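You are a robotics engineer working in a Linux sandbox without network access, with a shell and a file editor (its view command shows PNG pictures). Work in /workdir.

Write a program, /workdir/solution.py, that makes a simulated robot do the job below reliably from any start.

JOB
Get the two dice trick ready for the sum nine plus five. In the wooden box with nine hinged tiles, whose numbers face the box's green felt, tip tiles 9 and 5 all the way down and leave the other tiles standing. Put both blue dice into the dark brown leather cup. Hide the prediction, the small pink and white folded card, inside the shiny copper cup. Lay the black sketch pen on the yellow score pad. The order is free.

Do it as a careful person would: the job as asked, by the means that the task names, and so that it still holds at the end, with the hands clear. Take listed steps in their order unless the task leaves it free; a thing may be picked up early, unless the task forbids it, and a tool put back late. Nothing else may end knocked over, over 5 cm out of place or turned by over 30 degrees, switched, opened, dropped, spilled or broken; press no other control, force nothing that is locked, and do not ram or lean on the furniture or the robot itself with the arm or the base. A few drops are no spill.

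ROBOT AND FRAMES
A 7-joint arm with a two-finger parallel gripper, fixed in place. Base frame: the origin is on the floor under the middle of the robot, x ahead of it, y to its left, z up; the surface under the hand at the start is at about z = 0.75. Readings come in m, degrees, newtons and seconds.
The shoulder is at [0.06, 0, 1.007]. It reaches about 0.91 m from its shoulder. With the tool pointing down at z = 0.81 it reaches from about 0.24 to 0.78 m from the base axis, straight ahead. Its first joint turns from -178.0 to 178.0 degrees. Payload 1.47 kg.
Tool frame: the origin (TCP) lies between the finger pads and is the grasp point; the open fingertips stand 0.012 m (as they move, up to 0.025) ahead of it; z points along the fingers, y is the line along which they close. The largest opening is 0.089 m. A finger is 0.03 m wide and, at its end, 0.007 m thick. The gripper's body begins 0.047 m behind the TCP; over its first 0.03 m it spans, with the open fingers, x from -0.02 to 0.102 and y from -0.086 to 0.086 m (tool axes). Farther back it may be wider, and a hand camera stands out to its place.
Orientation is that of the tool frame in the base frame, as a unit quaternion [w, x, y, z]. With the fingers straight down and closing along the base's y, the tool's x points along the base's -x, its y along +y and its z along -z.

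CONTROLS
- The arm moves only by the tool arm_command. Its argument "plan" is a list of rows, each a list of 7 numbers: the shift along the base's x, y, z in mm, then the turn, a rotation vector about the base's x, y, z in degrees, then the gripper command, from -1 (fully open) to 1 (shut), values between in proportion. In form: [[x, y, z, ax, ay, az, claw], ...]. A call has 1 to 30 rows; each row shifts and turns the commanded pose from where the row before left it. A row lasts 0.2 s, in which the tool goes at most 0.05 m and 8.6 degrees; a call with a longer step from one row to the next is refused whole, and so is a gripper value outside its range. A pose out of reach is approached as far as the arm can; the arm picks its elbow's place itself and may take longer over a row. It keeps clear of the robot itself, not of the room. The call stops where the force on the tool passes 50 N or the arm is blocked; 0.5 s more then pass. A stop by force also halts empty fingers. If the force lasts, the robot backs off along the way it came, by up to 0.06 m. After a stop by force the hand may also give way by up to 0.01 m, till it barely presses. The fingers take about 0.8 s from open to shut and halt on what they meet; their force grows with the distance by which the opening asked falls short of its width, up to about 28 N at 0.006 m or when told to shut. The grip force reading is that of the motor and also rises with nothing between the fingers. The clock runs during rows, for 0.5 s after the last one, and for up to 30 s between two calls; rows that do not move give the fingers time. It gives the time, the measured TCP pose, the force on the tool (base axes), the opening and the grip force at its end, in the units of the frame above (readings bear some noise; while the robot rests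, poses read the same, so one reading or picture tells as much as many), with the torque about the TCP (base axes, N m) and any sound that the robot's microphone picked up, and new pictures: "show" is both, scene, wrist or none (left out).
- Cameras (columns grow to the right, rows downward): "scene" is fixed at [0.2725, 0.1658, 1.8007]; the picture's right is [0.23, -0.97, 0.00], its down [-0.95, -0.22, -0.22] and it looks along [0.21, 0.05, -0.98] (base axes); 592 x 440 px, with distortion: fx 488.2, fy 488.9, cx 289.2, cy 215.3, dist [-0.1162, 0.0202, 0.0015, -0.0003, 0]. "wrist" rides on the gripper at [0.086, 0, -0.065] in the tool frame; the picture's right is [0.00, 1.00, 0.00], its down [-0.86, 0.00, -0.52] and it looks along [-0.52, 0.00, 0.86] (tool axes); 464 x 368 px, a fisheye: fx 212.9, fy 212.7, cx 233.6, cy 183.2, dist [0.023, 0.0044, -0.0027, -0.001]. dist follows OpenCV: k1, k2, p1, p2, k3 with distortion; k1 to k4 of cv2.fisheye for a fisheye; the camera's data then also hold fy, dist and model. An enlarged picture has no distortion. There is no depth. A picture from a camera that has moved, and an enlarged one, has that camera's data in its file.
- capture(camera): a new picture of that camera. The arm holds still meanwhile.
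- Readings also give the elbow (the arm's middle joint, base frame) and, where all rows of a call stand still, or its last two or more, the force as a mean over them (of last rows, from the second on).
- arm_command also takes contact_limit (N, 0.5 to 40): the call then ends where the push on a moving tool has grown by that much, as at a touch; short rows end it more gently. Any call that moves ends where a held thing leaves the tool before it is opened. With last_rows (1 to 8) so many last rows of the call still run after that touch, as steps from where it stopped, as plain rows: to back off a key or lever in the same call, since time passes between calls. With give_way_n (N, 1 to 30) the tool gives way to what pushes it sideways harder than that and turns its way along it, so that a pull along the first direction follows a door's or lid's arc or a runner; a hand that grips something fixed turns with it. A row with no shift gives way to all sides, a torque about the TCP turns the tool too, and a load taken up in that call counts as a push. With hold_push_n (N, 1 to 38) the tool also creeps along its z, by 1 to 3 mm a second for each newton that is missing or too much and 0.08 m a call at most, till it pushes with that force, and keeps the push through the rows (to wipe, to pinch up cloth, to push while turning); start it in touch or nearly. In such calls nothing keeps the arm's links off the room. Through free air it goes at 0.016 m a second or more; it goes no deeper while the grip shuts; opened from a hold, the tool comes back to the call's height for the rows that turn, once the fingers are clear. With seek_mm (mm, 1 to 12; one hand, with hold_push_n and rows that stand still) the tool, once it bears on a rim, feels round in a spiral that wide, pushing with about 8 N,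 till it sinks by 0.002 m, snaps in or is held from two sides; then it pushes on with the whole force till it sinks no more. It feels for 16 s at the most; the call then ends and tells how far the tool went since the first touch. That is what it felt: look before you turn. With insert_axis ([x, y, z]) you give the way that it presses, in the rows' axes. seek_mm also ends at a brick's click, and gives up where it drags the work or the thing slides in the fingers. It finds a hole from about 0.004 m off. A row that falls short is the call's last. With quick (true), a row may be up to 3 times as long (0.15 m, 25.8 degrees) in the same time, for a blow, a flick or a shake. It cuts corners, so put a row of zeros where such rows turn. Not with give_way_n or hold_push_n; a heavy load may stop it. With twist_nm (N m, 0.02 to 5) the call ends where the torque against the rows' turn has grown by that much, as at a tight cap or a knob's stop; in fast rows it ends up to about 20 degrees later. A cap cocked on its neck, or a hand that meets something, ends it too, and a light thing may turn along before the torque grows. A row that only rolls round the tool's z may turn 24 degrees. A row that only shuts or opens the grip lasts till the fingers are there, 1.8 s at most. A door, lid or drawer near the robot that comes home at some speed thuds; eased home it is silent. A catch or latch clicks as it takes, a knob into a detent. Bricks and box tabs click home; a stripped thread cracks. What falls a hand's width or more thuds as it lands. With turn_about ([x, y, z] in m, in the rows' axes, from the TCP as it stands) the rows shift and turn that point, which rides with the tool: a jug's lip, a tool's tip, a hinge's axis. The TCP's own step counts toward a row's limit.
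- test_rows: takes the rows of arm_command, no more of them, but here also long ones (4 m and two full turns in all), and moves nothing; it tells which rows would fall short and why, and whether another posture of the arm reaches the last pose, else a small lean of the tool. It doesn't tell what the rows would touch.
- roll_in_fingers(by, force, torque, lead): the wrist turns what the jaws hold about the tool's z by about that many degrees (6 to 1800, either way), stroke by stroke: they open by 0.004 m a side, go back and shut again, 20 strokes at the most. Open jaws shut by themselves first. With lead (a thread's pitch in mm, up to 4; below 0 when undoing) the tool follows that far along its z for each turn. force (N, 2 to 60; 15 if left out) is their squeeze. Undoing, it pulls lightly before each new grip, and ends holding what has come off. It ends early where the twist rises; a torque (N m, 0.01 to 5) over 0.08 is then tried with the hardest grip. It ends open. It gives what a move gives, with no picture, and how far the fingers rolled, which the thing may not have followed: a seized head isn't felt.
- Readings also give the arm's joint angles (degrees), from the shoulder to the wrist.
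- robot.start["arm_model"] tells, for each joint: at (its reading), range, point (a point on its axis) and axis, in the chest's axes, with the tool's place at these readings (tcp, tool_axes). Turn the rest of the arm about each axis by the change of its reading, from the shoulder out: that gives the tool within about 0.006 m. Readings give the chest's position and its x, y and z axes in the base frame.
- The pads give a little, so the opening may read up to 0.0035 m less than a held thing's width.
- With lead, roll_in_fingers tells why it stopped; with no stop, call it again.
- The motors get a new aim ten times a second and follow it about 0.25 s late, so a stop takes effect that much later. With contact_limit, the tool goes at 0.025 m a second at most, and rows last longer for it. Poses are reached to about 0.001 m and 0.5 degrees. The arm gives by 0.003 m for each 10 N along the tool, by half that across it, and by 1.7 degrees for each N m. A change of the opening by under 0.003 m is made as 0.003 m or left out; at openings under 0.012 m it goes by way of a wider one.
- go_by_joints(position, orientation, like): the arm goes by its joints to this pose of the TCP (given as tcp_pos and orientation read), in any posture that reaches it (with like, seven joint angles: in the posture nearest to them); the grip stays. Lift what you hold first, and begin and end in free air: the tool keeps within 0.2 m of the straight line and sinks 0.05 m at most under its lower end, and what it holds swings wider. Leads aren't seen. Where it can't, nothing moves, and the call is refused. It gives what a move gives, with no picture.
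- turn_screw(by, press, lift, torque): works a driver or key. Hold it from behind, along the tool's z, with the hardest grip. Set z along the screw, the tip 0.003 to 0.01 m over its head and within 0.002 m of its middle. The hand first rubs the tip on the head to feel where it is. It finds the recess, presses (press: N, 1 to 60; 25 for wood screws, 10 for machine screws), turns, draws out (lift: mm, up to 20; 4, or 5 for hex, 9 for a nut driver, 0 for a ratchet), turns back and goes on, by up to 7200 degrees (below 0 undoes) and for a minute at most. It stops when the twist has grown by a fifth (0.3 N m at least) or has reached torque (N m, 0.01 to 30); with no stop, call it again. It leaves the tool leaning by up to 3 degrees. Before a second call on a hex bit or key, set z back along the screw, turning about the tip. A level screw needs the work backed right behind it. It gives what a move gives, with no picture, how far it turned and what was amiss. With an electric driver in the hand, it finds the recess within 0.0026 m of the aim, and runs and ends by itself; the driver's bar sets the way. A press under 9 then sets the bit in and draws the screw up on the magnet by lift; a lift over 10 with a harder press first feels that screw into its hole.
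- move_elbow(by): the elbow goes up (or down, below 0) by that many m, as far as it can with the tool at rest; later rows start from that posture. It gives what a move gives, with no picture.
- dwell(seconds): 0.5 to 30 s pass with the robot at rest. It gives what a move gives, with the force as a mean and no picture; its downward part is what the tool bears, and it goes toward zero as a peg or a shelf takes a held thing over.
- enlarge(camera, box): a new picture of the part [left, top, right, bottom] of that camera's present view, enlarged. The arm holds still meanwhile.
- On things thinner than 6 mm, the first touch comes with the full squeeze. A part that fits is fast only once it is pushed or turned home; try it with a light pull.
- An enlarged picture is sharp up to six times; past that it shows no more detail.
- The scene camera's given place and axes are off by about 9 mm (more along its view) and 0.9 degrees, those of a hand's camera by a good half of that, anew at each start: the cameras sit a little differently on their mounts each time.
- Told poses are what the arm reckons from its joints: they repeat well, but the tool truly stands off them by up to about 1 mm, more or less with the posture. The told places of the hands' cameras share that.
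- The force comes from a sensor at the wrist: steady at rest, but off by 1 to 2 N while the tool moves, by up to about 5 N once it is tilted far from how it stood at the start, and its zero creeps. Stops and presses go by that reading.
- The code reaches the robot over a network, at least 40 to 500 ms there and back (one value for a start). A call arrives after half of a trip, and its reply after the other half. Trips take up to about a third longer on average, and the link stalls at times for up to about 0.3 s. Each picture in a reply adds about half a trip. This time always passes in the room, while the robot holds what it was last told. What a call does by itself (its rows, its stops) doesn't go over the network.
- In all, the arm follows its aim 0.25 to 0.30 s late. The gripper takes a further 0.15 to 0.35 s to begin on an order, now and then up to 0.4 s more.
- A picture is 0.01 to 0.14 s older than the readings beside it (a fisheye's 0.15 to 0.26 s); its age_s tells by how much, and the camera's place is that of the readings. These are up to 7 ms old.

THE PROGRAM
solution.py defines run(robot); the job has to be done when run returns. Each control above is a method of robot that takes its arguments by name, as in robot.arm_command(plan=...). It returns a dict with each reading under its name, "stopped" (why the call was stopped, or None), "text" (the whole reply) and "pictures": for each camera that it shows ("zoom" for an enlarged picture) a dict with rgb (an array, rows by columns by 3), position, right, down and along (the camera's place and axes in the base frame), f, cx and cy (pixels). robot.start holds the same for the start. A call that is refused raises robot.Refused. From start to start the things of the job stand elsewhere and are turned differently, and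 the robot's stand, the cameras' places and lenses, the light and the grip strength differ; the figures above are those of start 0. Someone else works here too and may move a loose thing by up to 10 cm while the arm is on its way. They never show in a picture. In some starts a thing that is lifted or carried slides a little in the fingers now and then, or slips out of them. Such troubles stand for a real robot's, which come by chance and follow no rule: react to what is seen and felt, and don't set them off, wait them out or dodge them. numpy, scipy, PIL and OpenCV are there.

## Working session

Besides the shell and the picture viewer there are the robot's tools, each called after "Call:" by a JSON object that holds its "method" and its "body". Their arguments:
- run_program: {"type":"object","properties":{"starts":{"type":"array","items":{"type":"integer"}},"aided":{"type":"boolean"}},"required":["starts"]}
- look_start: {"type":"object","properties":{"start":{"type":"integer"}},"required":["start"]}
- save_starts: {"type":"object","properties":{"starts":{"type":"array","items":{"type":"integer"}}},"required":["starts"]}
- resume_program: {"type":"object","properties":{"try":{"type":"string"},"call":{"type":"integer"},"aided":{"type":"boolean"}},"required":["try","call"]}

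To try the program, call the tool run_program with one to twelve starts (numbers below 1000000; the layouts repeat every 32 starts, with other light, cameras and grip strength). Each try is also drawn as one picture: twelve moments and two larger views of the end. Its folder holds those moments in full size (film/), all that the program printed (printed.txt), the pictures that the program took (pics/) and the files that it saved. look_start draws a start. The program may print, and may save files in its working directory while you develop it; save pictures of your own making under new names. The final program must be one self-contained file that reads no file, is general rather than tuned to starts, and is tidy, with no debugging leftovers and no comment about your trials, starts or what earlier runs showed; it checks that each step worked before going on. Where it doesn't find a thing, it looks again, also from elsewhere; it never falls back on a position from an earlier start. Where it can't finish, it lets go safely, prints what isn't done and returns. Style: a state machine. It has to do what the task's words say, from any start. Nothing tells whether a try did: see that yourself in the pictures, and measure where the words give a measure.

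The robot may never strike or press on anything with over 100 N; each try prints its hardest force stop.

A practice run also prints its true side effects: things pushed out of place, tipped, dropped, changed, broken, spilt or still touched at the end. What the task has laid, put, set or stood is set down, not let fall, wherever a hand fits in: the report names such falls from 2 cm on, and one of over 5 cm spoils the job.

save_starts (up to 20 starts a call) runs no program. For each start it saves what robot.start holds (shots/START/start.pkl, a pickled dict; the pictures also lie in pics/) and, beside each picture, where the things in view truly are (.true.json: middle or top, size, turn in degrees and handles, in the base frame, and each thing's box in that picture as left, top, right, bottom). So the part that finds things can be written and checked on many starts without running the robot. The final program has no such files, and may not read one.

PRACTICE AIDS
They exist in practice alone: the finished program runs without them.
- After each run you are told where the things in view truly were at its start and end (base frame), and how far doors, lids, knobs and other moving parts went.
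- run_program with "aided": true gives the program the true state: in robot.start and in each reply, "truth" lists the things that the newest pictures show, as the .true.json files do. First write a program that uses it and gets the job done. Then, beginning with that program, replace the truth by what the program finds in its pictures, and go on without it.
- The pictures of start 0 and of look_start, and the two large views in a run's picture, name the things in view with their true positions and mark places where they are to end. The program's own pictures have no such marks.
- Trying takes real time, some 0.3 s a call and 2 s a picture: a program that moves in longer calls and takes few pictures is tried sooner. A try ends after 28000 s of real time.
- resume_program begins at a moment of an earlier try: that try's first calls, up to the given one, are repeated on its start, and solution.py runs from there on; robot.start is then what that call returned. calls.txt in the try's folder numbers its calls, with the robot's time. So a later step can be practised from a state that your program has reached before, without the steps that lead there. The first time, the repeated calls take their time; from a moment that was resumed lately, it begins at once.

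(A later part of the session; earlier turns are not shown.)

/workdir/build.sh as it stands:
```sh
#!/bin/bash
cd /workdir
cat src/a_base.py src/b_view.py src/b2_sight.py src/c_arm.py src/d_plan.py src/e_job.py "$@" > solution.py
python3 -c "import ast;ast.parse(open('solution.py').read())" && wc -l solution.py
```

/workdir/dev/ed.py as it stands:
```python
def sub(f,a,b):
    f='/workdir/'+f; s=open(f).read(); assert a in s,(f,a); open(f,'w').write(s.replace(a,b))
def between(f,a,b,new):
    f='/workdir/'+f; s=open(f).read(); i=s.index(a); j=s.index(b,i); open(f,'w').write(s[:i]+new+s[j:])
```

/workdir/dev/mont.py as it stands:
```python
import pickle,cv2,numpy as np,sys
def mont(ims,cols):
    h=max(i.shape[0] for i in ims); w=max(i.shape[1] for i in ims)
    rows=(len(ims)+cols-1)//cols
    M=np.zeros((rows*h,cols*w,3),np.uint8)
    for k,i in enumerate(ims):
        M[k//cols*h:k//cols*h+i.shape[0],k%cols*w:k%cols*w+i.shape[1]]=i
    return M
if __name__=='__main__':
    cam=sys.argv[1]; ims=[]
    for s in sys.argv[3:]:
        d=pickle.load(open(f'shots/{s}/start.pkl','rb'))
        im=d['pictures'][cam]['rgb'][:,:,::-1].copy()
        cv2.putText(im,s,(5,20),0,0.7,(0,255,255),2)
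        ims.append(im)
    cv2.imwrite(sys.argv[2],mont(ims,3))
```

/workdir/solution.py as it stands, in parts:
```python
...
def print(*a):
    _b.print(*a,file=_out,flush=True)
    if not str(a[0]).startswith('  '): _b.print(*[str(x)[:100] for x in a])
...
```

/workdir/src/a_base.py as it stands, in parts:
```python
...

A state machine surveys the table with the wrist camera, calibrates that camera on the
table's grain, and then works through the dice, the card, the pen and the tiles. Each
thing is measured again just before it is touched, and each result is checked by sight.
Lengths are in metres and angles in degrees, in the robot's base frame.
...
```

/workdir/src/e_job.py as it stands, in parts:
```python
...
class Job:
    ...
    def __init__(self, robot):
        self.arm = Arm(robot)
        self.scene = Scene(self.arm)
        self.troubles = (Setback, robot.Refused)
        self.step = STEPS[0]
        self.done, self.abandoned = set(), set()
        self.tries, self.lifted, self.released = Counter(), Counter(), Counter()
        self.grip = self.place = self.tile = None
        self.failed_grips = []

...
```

Call:
{"method": "run_program", "body": {"starts": [1038,1060,1020,14,1116,1049]}}

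```text
start 1038: the program ran to its end; ended at 253 s after 178 calls; force stops 0; side effects: none; picture: runs/030_start1038/film.png
truly, at the start (base frame, m): number nine tile middle [0.421, 0.446, 0.789], turned to -0.0 degrees (shut 0.0, open 118.0); number five tile middle [0.504, 0.363, 0.789], turned to -0.0 degrees (shut 0.0, open 118.0); blue die middle [0.543, 0.181, 0.759], turned -4.0 degrees; dice cup middle [0.12, 0.501, 0.794], turned -102.0 degrees; blue die middle [0.447, 0.134, 0.759], turned 47.0 degrees; folded card middle [0.406, 0.239, 0.75], turned 72.0 degrees; conjuring cup middle [0.452, 0.701, 0.79], turned 63.0 degrees; black sketch pen middle [0.234, 0.324, 0.755], turned -40.0 degrees; score pad middle [0.548, -0.013, 0.754], turned -153.0 degrees; folded card leaf middle [0.413, 0.237, 0.764], turned to 0.3 degrees (shut -50.0, open 120.0); number one tile middle [0.587, 0.279, 0.789], turned to -0.0 degrees (shut 0.0, open 118.0); number two tile middle [0.567, 0.3, 0.789], turned to -0.0 degrees (shut 0.0, open 118.0); number three tile middle [0.546, 0.321, 0.789], turned to -0.0 degrees (shut 0.0, open 118.0)
truly, at the end (base frame, m): number nine tile middle [0.44, 0.466, 0.766], turned to 118.0 degrees (shut 0.0, open 118.0); number five tile middle [0.524, 0.382, 0.766], turned to 118.0 degrees (shut 0.0, open 118.0); dice cup middle [0.12, 0.501, 0.794], turned -102.0 degrees; folded card middle [0.458, 0.703, 0.776], turned -30.0 degrees; conjuring cup middle [0.452, 0.701, 0.79], turned 63.0 degrees; black sketch pen middle [0.544, -0.012, 0.763], turned 137.0 degrees; score pad middle [0.548, -0.013, 0.754], turned -152.0 degrees; number eight tile middle [0.441, 0.425, 0.789], turned to -0.0 degrees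 (shut 0.0, open 118.0); number seven tile middle [0.462, 0.404, 0.789], turned to -0.0 degrees (shut 0.0, open 118.0); number six tile middle [0.483, 0.383, 0.789], turned to -0.0 degrees (shut 0.0, open 118.0); number four tile middle [0.525, 0.342, 0.789], turned to -0.0 degrees (shut 0.0, open 118.0); number tile box middle [0.552, 0.41, 0.768], turned 135.0 degrees; number three tile middle [0.546, 0.321, 0.789], turned to -0.0 degrees (shut 0.0, open 118.0); number two tile middle [0.567, 0.3, 0.789], turned to -0.0 degrees (shut 0.0, open 118.0); folded card leaf middle [0.461, 0.689, 0.776], turned to -3.3 degrees (shut -50.0, open 120.0); number one tile middle [0.587, 0.279, 0.789], turned to -0.0 degrees (shut 0.0, open 118.0)
truly, parts that move: number nine tile turns from 0 (shut) to 118 (open) degrees: -0 at the start, -0 to 118 on the way, 118 at the end; number five tile turns from 0 (shut) to 118 (open) degrees: -0 at the start, -0 to 118 on the way, 118 at the end; folded card leaf turns from -50 (shut) to 120 (open) degrees: 0.3 at the start, -3.3 to 4.3 on the way, -3.3 at the end; number one tile turns from 0 (shut) to 118 (open) degrees: -0 at the start, -0 to -0 on the way, -0 at the end; number two tile turns from 0 (shut) to 118 (open) degrees: -0 at the start, -0 to -0 on the way, -0 at the end; number three tile turns from 0 (shut) to 118 (open) degrees: -0 at the start, -0 to -0 on the way, -0 at the end; number eight tile turns from 0 (shut) to 118 (open) degrees: -0 at the start, -0 to -0 on the way, -0 at the end; number seven tile turns from 0 (shut) to 118 (open) degrees: -0 at the start, -0 to -0 on the way, -0 at the end
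The trick is ready.
end t 253.2

start 1060: the program ran to its end; ended at 281 s after 178 calls; force stops 0; side effects: none; picture: runs/030_start1060/film.png
truly, at the start (base frame, m): number nine tile middle [0.385, 0.482, 0.789], turned to -0.0 degrees (shut 0.0, open 118.0); number five tile middle [0.469, 0.398, 0.789], turned to -0.0 degrees (shut 0.0, open 118.0); blue die middle [0.182, 0.318, 0.759], turned 179.0 degrees; dice cup middle [0.225, 0.519, 0.794], turned 173.0 degrees; blue die middle [0.371, 0.169, 0.759], turned 4.0 degrees; folded card middle [0.463, 0.108, 0.75], turned 67.0 degrees; conjuring cup middle [0.275, 0.784, 0.79], turned -123.0 degrees; black sketch pen middle [0.198, 0.36, 0.755], turned -40.0 degrees; score pad middle [0.544, 0.011, 0.754], turned -36.0 degrees; folded card leaf middle [0.47, 0.105, 0.764], turned to 0.3 degrees (shut -50.0, open 120.0); number one tile middle [0.552, 0.315, 0.789], turned to -0.0 degrees (shut 0.0, open 118.0); number two tile middle [0.531, 0.336, 0.789], turned to -0.0 degrees (shut 0.0, open 118.0); number three tile middle [0.51, 0.356, 0.789], turned to -0.0 degrees (shut 0.0, open 118.0); number four tile middle [0.489, 0.377, 0.789], turned to -0.0 degrees (shut 0.0, open 118.0)
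truly, at the end (base frame, m): number nine tile middle [0.405, 0.501, 0.766], turned to 118.0 degrees (shut 0.0, open 118.0); number five tile middle [0.488, 0.418, 0.766], turned to 118.0 degrees (shut 0.0, open 118.0); dice cup middle [0.225, 0.519, 0.794], turned 173.0 degrees; folded card middle [0.278, 0.789, 0.776], turned -63.0 degrees; conjuring cup middle [0.275, 0.784, 0.79], turned -123.0 degrees; black sketch pen middle [0.544, 0.008, 0.763], turned -146.0 degrees; score pad middle [0.544, 0.011, 0.754], turned -36.0 degrees; number eight tile middle [0.406, 0.461, 0.789], turned to -0.0 degrees (shut 0.0, open 118.0); number seven tile middle [0.427, 0.44, 0.789], turned to -0.0 degrees (shut 0.0, open 118.0); number six tile middle [0.448, 0.419, 0.789], turned to -0.0 degrees (shut 0.0, open 118.0); number four tile middle [0.489, 0.377, 0.789], turned to -0.0 degrees (shut 0.0, open 118.0); number three tile middle [0.51, 0.356, 0.789], turned to -0.0 degrees (shut 0.0, open 118.0); number tile box middle [0.516, 0.446, 0.768], turned 135.0 degrees; number two tile middle [0.531, 0.336, 0.789], turned to -0.0 degrees (shut 0.0, open 118.0); number one tile middle [0.552, 0.315, 0.789], turned to -0.0 degrees (shut 0.0, open 118.0); playing card middle [0.665, 0.618, 0.771], turned -38.0 degrees
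truly, parts that move: number nine tile turns from 0 (shut) to 118 (open) degrees: -0 at the start, -0 to 118 on the way, 118 at the end; number five tile turns from 0 (shut) to 118 (open) degrees: -0 at the start, -0 to 118 on the way, 118 at the end; folded card leaf turns from -50 (shut) to 120 (open) degrees: 0.3 at the start, -3.3 to 5 on the way, -3.3 at the end; number one tile turns from 0 (shut) to 118 (open) degrees: -0 at the start, -0 to -0 on the way, -0 at the end; number two tile turns from 0 (shut) to 118 (open) degrees: -0 at the start, -0 to -0 on the way, -0 at the end; number three tile turns from 0 (shut) to 118 (open) degrees: -0 at the start, -0 to -0 on the way, -0 at the end; number four tile turns from 0 (shut) to 118 (open) degrees: -0 at the start, -0 to -0 on the way, -0 at the end; number eight tile turns from 0 (shut) to 118 (open) degrees: -0 at the start, -0 to -0 on the way, -0 at the end
The trick is ready.
end t 281.1

start 1020: the program ran to its end; ended at 240 s after 179 calls; force stops 0; side effects: none; picture: runs/030_start1020/film.png
truly, at the start (base frame, m): number nine tile middle [0.421, 0.446, 0.789], turned to -0.0 degrees (shut 0.0, open 118.0); number five tile middle [0.504, 0.363, 0.789], turned to -0.0 degrees (shut 0.0, open 118.0); blue die middle [0.413, 0.146, 0.759], turned 69.0 degrees; dice cup middle [0.136, 0.466, 0.794], turned -149.0 degrees; blue die middle [0.639, 0.187, 0.759], turned -92.0 degrees; folded card middle [0.322, 0.249, 0.75], turned 93.0 degrees; conjuring cup middle [0.417, 0.71, 0.79], turned 122.0 degrees; black sketch pen middle [0.234, 0.324, 0.755], turned -40.0 degrees; score pad middle [0.51, 0.047, 0.754], turned -53.0 degrees; pen cap middle [0.19, 0.362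, 0.755], turned -40.0 degrees; number eight tile middle [0.441, 0.425, 0.789], turned to -0.0 degrees (shut 0.0, open 118.0); number seven tile middle [0.462, 0.404, 0.789], turned to -0.0 degrees (shut 0.0, open 118.0); number six tile middle [0.483, 0.383, 0.789], turned to -0.0 degrees (shut 0.0, open 118.0); folded card leaf middle [0.33, 0.249, 0.764], turned to 0.3 degrees (shut -50.0, open 120.0); number four tile middle [0.525, 0.342, 0.789], turned to -0.0 degrees (shut 0.0, open 118.0); number tile box middle [0.552, 0.41, 0.768], turned 135.0 degrees
truly, at the end (base frame, m): number nine tile middle [0.44, 0.466, 0.766], turned to 118.0 degrees (shut 0.0, open 118.0); number five tile middle [0.524, 0.382, 0.766], turned to 118.0 degrees (shut 0.0, open 118.0); dice cup middle [0.136, 0.466, 0.794], turned -149.0 degrees; blue die middle [0.133, 0.456, 0.764], turned 5.0 degrees; folded card middle [0.424, 0.712, 0.776], turned -74.0 degrees; conjuring cup middle [0.417, 0.71, 0.79], turned 122.0 degrees; black sketch pen middle [0.505, 0.045, 0.763], turned -163.0 degrees; score pad middle [0.51, 0.047, 0.754], turned -53.0 degrees; number eight tile middle [0.441, 0.425, 0.789], turned to -0.0 degrees (shut 0.0, open 118.0); number seven tile middle [0.462, 0.404, 0.789], turned to -0.0 degrees (shut 0.0, open 118.0); number six tile middle [0.483, 0.383, 0.789], turned to -0.0 degrees (shut 0.0, open 118.0); number four tile middle [0.525, 0.342, 0.789], turned to -0.0 degrees (shut 0.0, open 118.0); number tile box middle [0.552, 0.41, 0.768], turned 135.0 degrees; number three tile middle [0.546, 0.321, 0.789], turned to -0.0 degrees (shut 0.0, open 118.0); number two tile middle [0.567, 0.3, 0.789], turned to -0.0 degrees (shut 0.0, open 118.0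); folded card leaf middle [0.426, 0.697, 0.776], turned to -3.3 degrees (shut -50.0, open 120.0)
truly, parts that move: number nine tile turns from 0 (shut) to 118 (open) degrees: -0 at the start, -0 to 118 on the way, 118 at the end; number five tile turns from 0 (shut) to 118 (open) degrees: -0 at the start, -0 to 118 on the way, 118 at the end; number eight tile turns from 0 (shut) to 118 (open) degrees: -0 at the start, -0 to -0 on the way, -0 at the end; number seven tile turns from 0 (shut) to 118 (open) degrees: -0 at the start, -0 to -0 on the way, -0 at the end; number six tile turns from 0 (shut) to 118 (open) degrees: -0 at the start, -0 to -0 on the way, -0 at the end; folded card leaf turns from -50 (shut) to 120 (open) degrees: 0.3 at the start, -3.3 to 1.2 on the way, -3.3 at the end; number four tile turns from 0 (shut) to 118 (open) degrees: -0 at the start, -0 to -0 on the way, -0 at the end; number three tile turns from 0 (shut) to 118 (open) degrees: -0 at the start, -0 to -0 on the way, -0 at the end
The trick is ready.
end t 240.2

start 14: the program ran to its end; ended at 292 s after 178 calls; force stops 0; side effects: none; picture: runs/030_start14/film.png
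truly, at the start (base frame, m): number nine tile middle [0.421, 0.446, 0.789], turned to -0.0 degrees (shut 0.0, open 118.0); number five tile middle [0.504, 0.363, 0.789], turned to -0.0 degrees (shut 0.0, open 118.0); blue die middle [0.543, 0.181, 0.759], turned -4.0 degrees; dice cup middle [0.12, 0.501, 0.794], turned -102.0 degrees; blue die middle [0.447, 0.134, 0.759], turned 47.0 degrees; folded card middle [0.406, 0.239, 0.75], turned 72.0 degrees; conjuring cup middle [0.452, 0.701, 0.79], turned 63.0 degrees; black sketch pen middle [0.234, 0.324, 0.755], turned -40.0 degrees; score pad middle [0.548, -0.013, 0.754], turned -153.0 degrees
truly, at the end (base frame, m): number nine tile middle [0.44, 0.466, 0.766], turned to 118.0 degrees (shut 0.0, open 118.0); number five tile middle [0.524, 0.382, 0.766], turned to 118.0 degrees (shut 0.0, open 118.0); dice cup middle [0.12, 0.501, 0.794], turned -102.0 degrees; blue die middle [0.121, 0.508, 0.764], turned -75.0 degrees; folded card middle [0.459, 0.704, 0.776], turned -51.0 degrees; conjuring cup middle [0.452, 0.701, 0.79], turned 63.0 degrees; black sketch pen middle [0.547, -0.012, 0.763], turned 138.0 degrees; score pad middle [0.548, -0.013, 0.754], turned -152.0 degrees; number eight tile middle [0.441, 0.425, 0.789], turned to -0.0 degrees (shut 0.0, open 118.0); number seven tile middle [0.462, 0.404, 0.789], turned to -0.0 degrees (shut 0.0, open 118.0); number six tile middle [0.483, 0.383, 0.789], turned to -0.0 degrees (shut 0.0, open 118.0); number four tile middle [0.525, 0.342, 0.789], turned to -0.0 degrees (shut 0.0, open 118.0); number tile box middle [0.552, 0.41, 0.768], turned 135.0 degrees; number three tile middle [0.546, 0.321, 0.789], turned to -0.0 degrees (shut 0.0, open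 118.0); number two tile middle [0.567, 0.3, 0.789], turned to -0.0 degrees (shut 0.0, open 118.0); folded card leaf middle [0.462, 0.689, 0.776], turned to -2.9 degrees (shut -50.0, open 120.0)
truly, parts that move: number nine tile turns from 0 (shut) to 118 (open) degrees: -0 at the start, -0 to 118 on the way, 118 at the end; number five tile turns from 0 (shut) to 118 (open) degrees: -0 at the start, -0 to 118 on the way, 118 at the end; number eight tile turns from 0 (shut) to 118 (open) degrees: -0 at the start, -0 to -0 on the way, -0 at the end; number seven tile turns from 0 (shut) to 118 (open) degrees: -0 at the start, -0 to -0 on the way, -0 at the end; number six tile turns from 0 (shut) to 118 (open) degrees: -0 at the start, -0 to -0 on the way, -0 at the end; number four tile turns from 0 (shut) to 118 (open) degrees: -0 at the start, -0 to -0 on the way, -0 at the end; number three tile turns from 0 (shut) to 118 (open) degrees: -0 at the start, -0 to -0 on the way, -0 at the end; number two tile turns from 0 (shut) to 118 (open) degrees: -0 at the start, -0 to -0 on the way, -0 at the end
The trick is ready.
end t 291.8

start 1116: the program ran to its end; ended at 255 s after 179 calls; force stops 0; side effects: none; picture: runs/030_start1116/film.png
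truly, at the start (base frame, m): number nine tile middle [0.42, 0.446, 0.789], turned to -0.0 degrees (shut 0.0, open 118.0); number five tile middle [0.504, 0.363, 0.789], turned to -0.0 degrees (shut 0.0, open 118.0); blue die middle [0.413, 0.146, 0.759], turned 69.0 degrees; dice cup middle [0.136, 0.466, 0.794], turned -149.0 degrees; blue die middle [0.638, 0.188, 0.759], turned -92.0 degrees; folded card middle [0.322, 0.249, 0.75], turned 93.0 degrees; conjuring cup middle [0.417, 0.71, 0.79], turned 122.0 degrees; black sketch pen middle [0.234, 0.325, 0.755], turned -40.0 degrees; score pad middle [0.51, 0.048, 0.754], turned -52.0 degrees; pen cap middle [0.19, 0.362, 0.755], turned -40.0 degrees; folded card leaf middle [0.33, 0.249, 0.764], turned to 0.3 degrees (shut -50.0, open 120.0)
truly, at the end (base frame, m): number nine tile middle [0.44, 0.466, 0.766], turned to 118.0 degrees (shut 0.0, open 118.0); number five tile middle [0.524, 0.383, 0.766], turned to 118.0 degrees (shut 0.0, open 118.0); folded card middle [0.421, 0.715, 0.776], turned 110.0 degrees; conjuring cup middle [0.417, 0.71, 0.79], turned 122.0 degrees; black sketch pen middle [0.505, 0.047, 0.763], turned -162.0 degrees; score pad middle [0.51, 0.048, 0.754], turned -52.0 degrees; number eight tile middle [0.441, 0.425, 0.789], turned to -0.0 degrees (shut 0.0, open 118.0); number seven tile middle [0.462, 0.405, 0.789], turned to -0.0 degrees (shut 0.0, open 118.0); number six tile middle [0.483, 0.384, 0.789], turned to -0.0 degrees (shut 0.0, open 118.0); number four tile middle [0.525, 0.342, 0.789], turned to -0.0 degrees (shut 0.0, open 118.0); number tile box middle [0.551, 0.41, 0.768], turned 135.0 degrees; number three tile middle [0.546, 0.321, 0.789], turned to -0.0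 degrees (shut 0.0, open 118.0); number two tile middle [0.566, 0.3, 0.789], turned to -0.0 degrees (shut 0.0, open 118.0); folded card leaf middle [0.432, 0.705, 0.776], turned to -3.5 degrees (shut -50.0, open 120.0); number one tile middle [0.587, 0.279, 0.789], turned to -0.0 degrees (shut 0.0, open 118.0); playing card middle [0.7, 0.582, 0.771], turned -38.0 degrees
truly, parts that move: number nine tile turns from 0 (shut) to 118 (open) degrees: -0 at the start, -0 to 118 on the way, 118 at the end; number five tile turns from 0 (shut) to 118 (open) degrees: -0 at the start, -0 to 118 on the way, 118 at the end; folded card leaf turns from -50 (shut) to 120 (open) degrees: 0.3 at the start, -3.5 to 3.3 on the way, -3.5 at the end; number eight tile turns from 0 (shut) to 118 (open) degrees: -0 at the start, -0 to -0 on the way, -0 at the end; number seven tile turns from 0 (shut) to 118 (open) degrees: -0 at the start, -0 to -0 on the way, -0 at the end; number six tile turns from 0 (shut) to 118 (open) degrees: -0 at the start, -0 to -0 on the way, -0 at the end; number four tile turns from 0 (shut) to 118 (open) degrees: -0 at the start, -0 to -0 on the way, -0 at the end; number three tile turns from 0 (shut) to 118 (open) degrees: -0 at the start, -0 to -0 on the way, -0 at the end
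The trick is ready.
end t 255.4

start 1049: the program ran to its end; ended at 277 s after 189 calls; force stops 0; side effects: none; picture: runs/030_start1049/film.png
truly, at the start (base frame, m): number nine tile middle [0.491, 0.446, 0.789], turned to -0.0 degrees (shut 0.0, open 118.0); number five tile middle [0.575, 0.363, 0.789], turned to -0.0 degrees (shut 0.0, open 118.0); blue die middle [0.548, 0.257, 0.759], turned -39.0 degrees; dice cup middle [0.162, 0.557, 0.794], turned 33.0 degrees; blue die middle [0.343, 0.419, 0.759], turned 130.0 degrees; folded card middle [0.494, 0.317, 0.75], turned -145.0 degrees; conjuring cup middle [0.428, 0.794, 0.79], turned -155.0 degrees; black sketch pen middle [0.304, 0.325, 0.755], turned -40.0 degrees; score pad middle [0.74, -0.087, 0.754], turned 122.0 degrees; pen cap middle [0.261, 0.362, 0.755], turned -40.0 degrees
truly, at the end (base frame, m): number nine tile middle [0.511, 0.466, 0.766], turned to 118.0 degrees (shut 0.0, open 118.0); number five tile middle [0.594, 0.383, 0.766], turned to 118.0 degrees (shut 0.0, open 118.0); dice cup middle [0.162, 0.557, 0.794], turned 33.0 degrees; blue die middle [0.167, 0.556, 0.764], turned 165.0 degrees; folded card middle [0.429, 0.795, 0.79], turned -126.0 degrees; conjuring cup middle [0.428, 0.794, 0.79], turned -155.0 degrees; black sketch pen middle [0.738, -0.089, 0.763], turned -168.0 degrees; score pad middle [0.74, -0.087, 0.754], turned 122.0 degrees; number eight tile middle [0.512, 0.425, 0.789], turned to -0.0 degrees (shut 0.0, open 118.0); number seven tile middle [0.533, 0.405, 0.789], turned to -0.0 degrees (shut 0.0, open 118.0); number six tile middle [0.554, 0.384, 0.789], turned to -0.0 degrees (shut 0.0, open 118.0); number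 four tile middle [0.595, 0.342, 0.789], turned to -0.0 degrees (shut 0.0, open 118.0); number tile box middle [0.622, 0.41, 0.768], turned 135.0 degrees; number three tile middle [0.616, 0.321, 0.789], turned to -0.0 degrees (shut 0.0, open 118.0); number two tile middle [0.637, 0.3, 0.789], turned to -0.0 degrees (shut 0.0, open 118.0); number one tile middle [0.658, 0.279, 0.789], turned to -0.0 degrees (shut 0.0, open 118.0)
truly, parts that move: number nine tile turns from 0 (shut) to 118 (open) degrees: -0 at the start, -0 to 118 on the way, 118 at the end; number five tile turns from 0 (shut) to 118 (open) degrees: -0 at the start, -0 to 118 on the way, 118 at the end; number eight tile turns from 0 (shut) to 118 (open) degrees: -0 at the start, -0 to -0 on the way, -0 at the end; number seven tile turns from 0 (shut) to 118 (open) degrees: -0 at the start, -0 to -0 on the way, -0 at the end; number six tile turns from 0 (shut) to 118 (open) degrees: -0 at the start, -0 to -0 on the way, -0 at the end; folded card leaf turns from -50 (shut) to 120 (open) degrees: 0.3 at the start, -4.4 to 3.7 on the way, -4.4 at the end; number four tile turns from 0 (shut) to 118 (open) degrees: -0 at the start, -0 to -0 on the way, -0 at the end; number three tile turns from 0 (shut) to 118 (open) degrees: -0 at the start, -0 to -0 on the way, -0 at the end
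deliver: the copper cup is not where it was
The trick is ready.
end t 276.4
```

```bash
cd /workdir/dev; python3 ends.py 030; grep -B6 -A8 "is not where" ../runs/030_start1049/dev.txt | cut -c1-150
```

```text
tart1020 in ['496', '111', '481', '125'] shut ['0.018', '0.018', '0.0116', '0.008'] min exam (0.74, 'leather cup') min conf (0.45, 'leather cup') maxd (3.5, 'box') crowd 1
tart1038 in ['496', '103', '502', '102'] shut ['0.018', '0.018', '0.0109', '0.008'] min exam (0.73, 'box') min conf (0.44, 'leather cup') maxd (2.7, 'box') crowd 0
tart1049 in ['479', '869', '484', '836'] shut ['0.018', '0.018', '0.0113', '0.0079'] min exam (0.66, 'copper cup') min conf (0.26, 'copper cup') maxd (2.1, 'copper cup') crowd 0
      deliver: the copper cup is not where it was 
tart1060 in ['524', '118', '520', '113'] shut ['0.0181', '0.0181', '0.0116', '0.008'] min exam (0.72, 'box') min conf (0.44, 'leather cup') maxd (2.6, 'box') crowd 10
tart1116 in ['505', '89', '493', '109'] shut ['0.0179', '0.0179', '0.0115', '0.008'] min exam (0.74, 'box') min conf (0.46, 'leather cup') maxd (1.9, 'box') crowd 0
_start14 in ['488', '134', '501', '133'] shut ['0.0181', '0.0181', '0.0111', '0.0081'] min exam (0.73, 'leather cup') min conf (0.42, 'leather cup') maxd (2.9, 'box') crowd 0
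  aim pick cost 0 (extra 0) [0.4917 0.3218 0.7866] roll 2 lean 0 open 0.042 cpu 0.0
  #40 t131 confirm card 0.92 (0.4913,0.3176,0.750,-146d) d0.5
  shut 0.0113 [0.0, 0.2, 0.8]
  aim deliver cost 35 (extra 0) [0.4121 0.7843 0.8571] roll 1 lean 45 open 0.02 cpu 0.0
  #42 t146 confirm copper cup 0.65 (0.4283,0.7924,0.750,0d) d0.5
  #44 t151 confirm copper cup 0.26 (0.4303,0.7924,0.750,0d) d2.1
deliver: the copper cup is not where it was
  #46 t156 examine copper cup 0.66 (0.4291,0.7926,0.750,0d) d2.1
  aim deliver cost 35 (extra 0) [0.4129 0.784  0.8571] roll 1 lean 45 open 0.02 cpu 0.0
  #48 t158 confirm copper cup 0.66 (0.4281,0.7926,0.750,0d) d1.0
  #50 t163 confirm copper cup 0.28 (0.4301,0.7926,0.750,0d) d1.0
  #52 t165 confirm copper cup 0.32 (0.4281,0.7936,0.750,0d) d1.4
  #54 t172 examine copper cup 0.85 (0.4286,0.7926,0.750,0d) d2.5
  inside unred 869 mm2
  #56 t179 examine pad 0.90 (0.7413,-0.0877,0.750,-148d) d0.6
```

View /workdir/tmp/a.png

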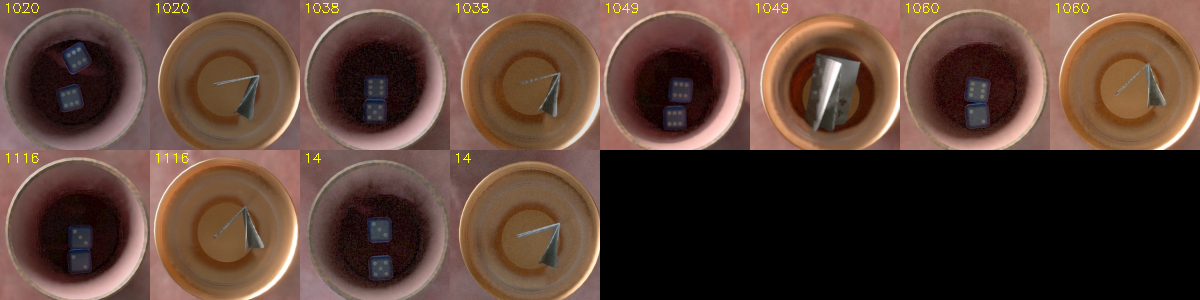

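```bash
cd /workdir/dev; python3 - <<'E'
from ed import *
sub('src/e_job.py','self.troubles = (Setback, robot.Refused)','self.troubles = (Setback, robot.Refused, ValueError, cv2.error)')
sub('src/a_base.py','''calibrates that camera on the
table's grain, and then works through the dice, the card, the pen and the tiles. Each
thing is measured again just before it is touched, and each result is checked by sight.''','''calibrates that camera on the
table's colour and grain, and then works through the dice, the card, the pen and the tiles.
Each thing is measured again just before it is touched, and each result is checked by sight.''')
E
cd ..; ./build.sh; awk 'length>120' solution.py | wc -l; python3 -m pyflakes solution.py 2>&1 | head; grep -n "open(\|pickle\|truth\|print(" solution.py; grep -n -B3 -A2 "^# ----" solution.py | grep -c "^[0-9]*-$"; python3 - <<'E'
import re
s=open('/workdir/solution.py').read()
print('triple blanks',[s[:m.start()].count('\n') for m in re.finditer(r'\n\n\n\n',s)])
names=set(re.findall(r'^\s*def (\w+)',s,re.M))|set(re.findall(r'\b([A-Z][A-Z_]{2,})\b',s))
print('used once',[n for n in names if len(re.findall(r'\b'+n+r'\b',s))==1])
E
ls runs/030_start14/pics | tail -14; ls runs/030_start14
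```

```text
1467 solution.py
0
python3.13: No module named pyflakes
1290:                print(f"{state.name.lower()}: {trouble}")
1296:        print("Not done: " + "; ".join(left) if left else "The trick is ready.")
24
triple blanks []
used once ['INTER_NEAREST', 'BORDER_CONSTANT', 'TCP', 'MORPH_CLOSE', 'TM_CCOEFF_NORMED', 'FILLED', 'MORPH_BLACKHAT', 'MORPH_ELLIPSE']
196_wrist.json
196_wrist.png
199_wrist.json
199_wrist.png
200_zoom.json
200_zoom.png
203_wrist.json
203_wrist.png
204_zoom.json
204_zoom.png
208_wrist.json
208_wrist.png
209_zoom.json
209_zoom.png
calls.txt
dev.txt
film
film.png
log.pkl
mount.npy
pics
printed.txt
solution.py
table.npy
```

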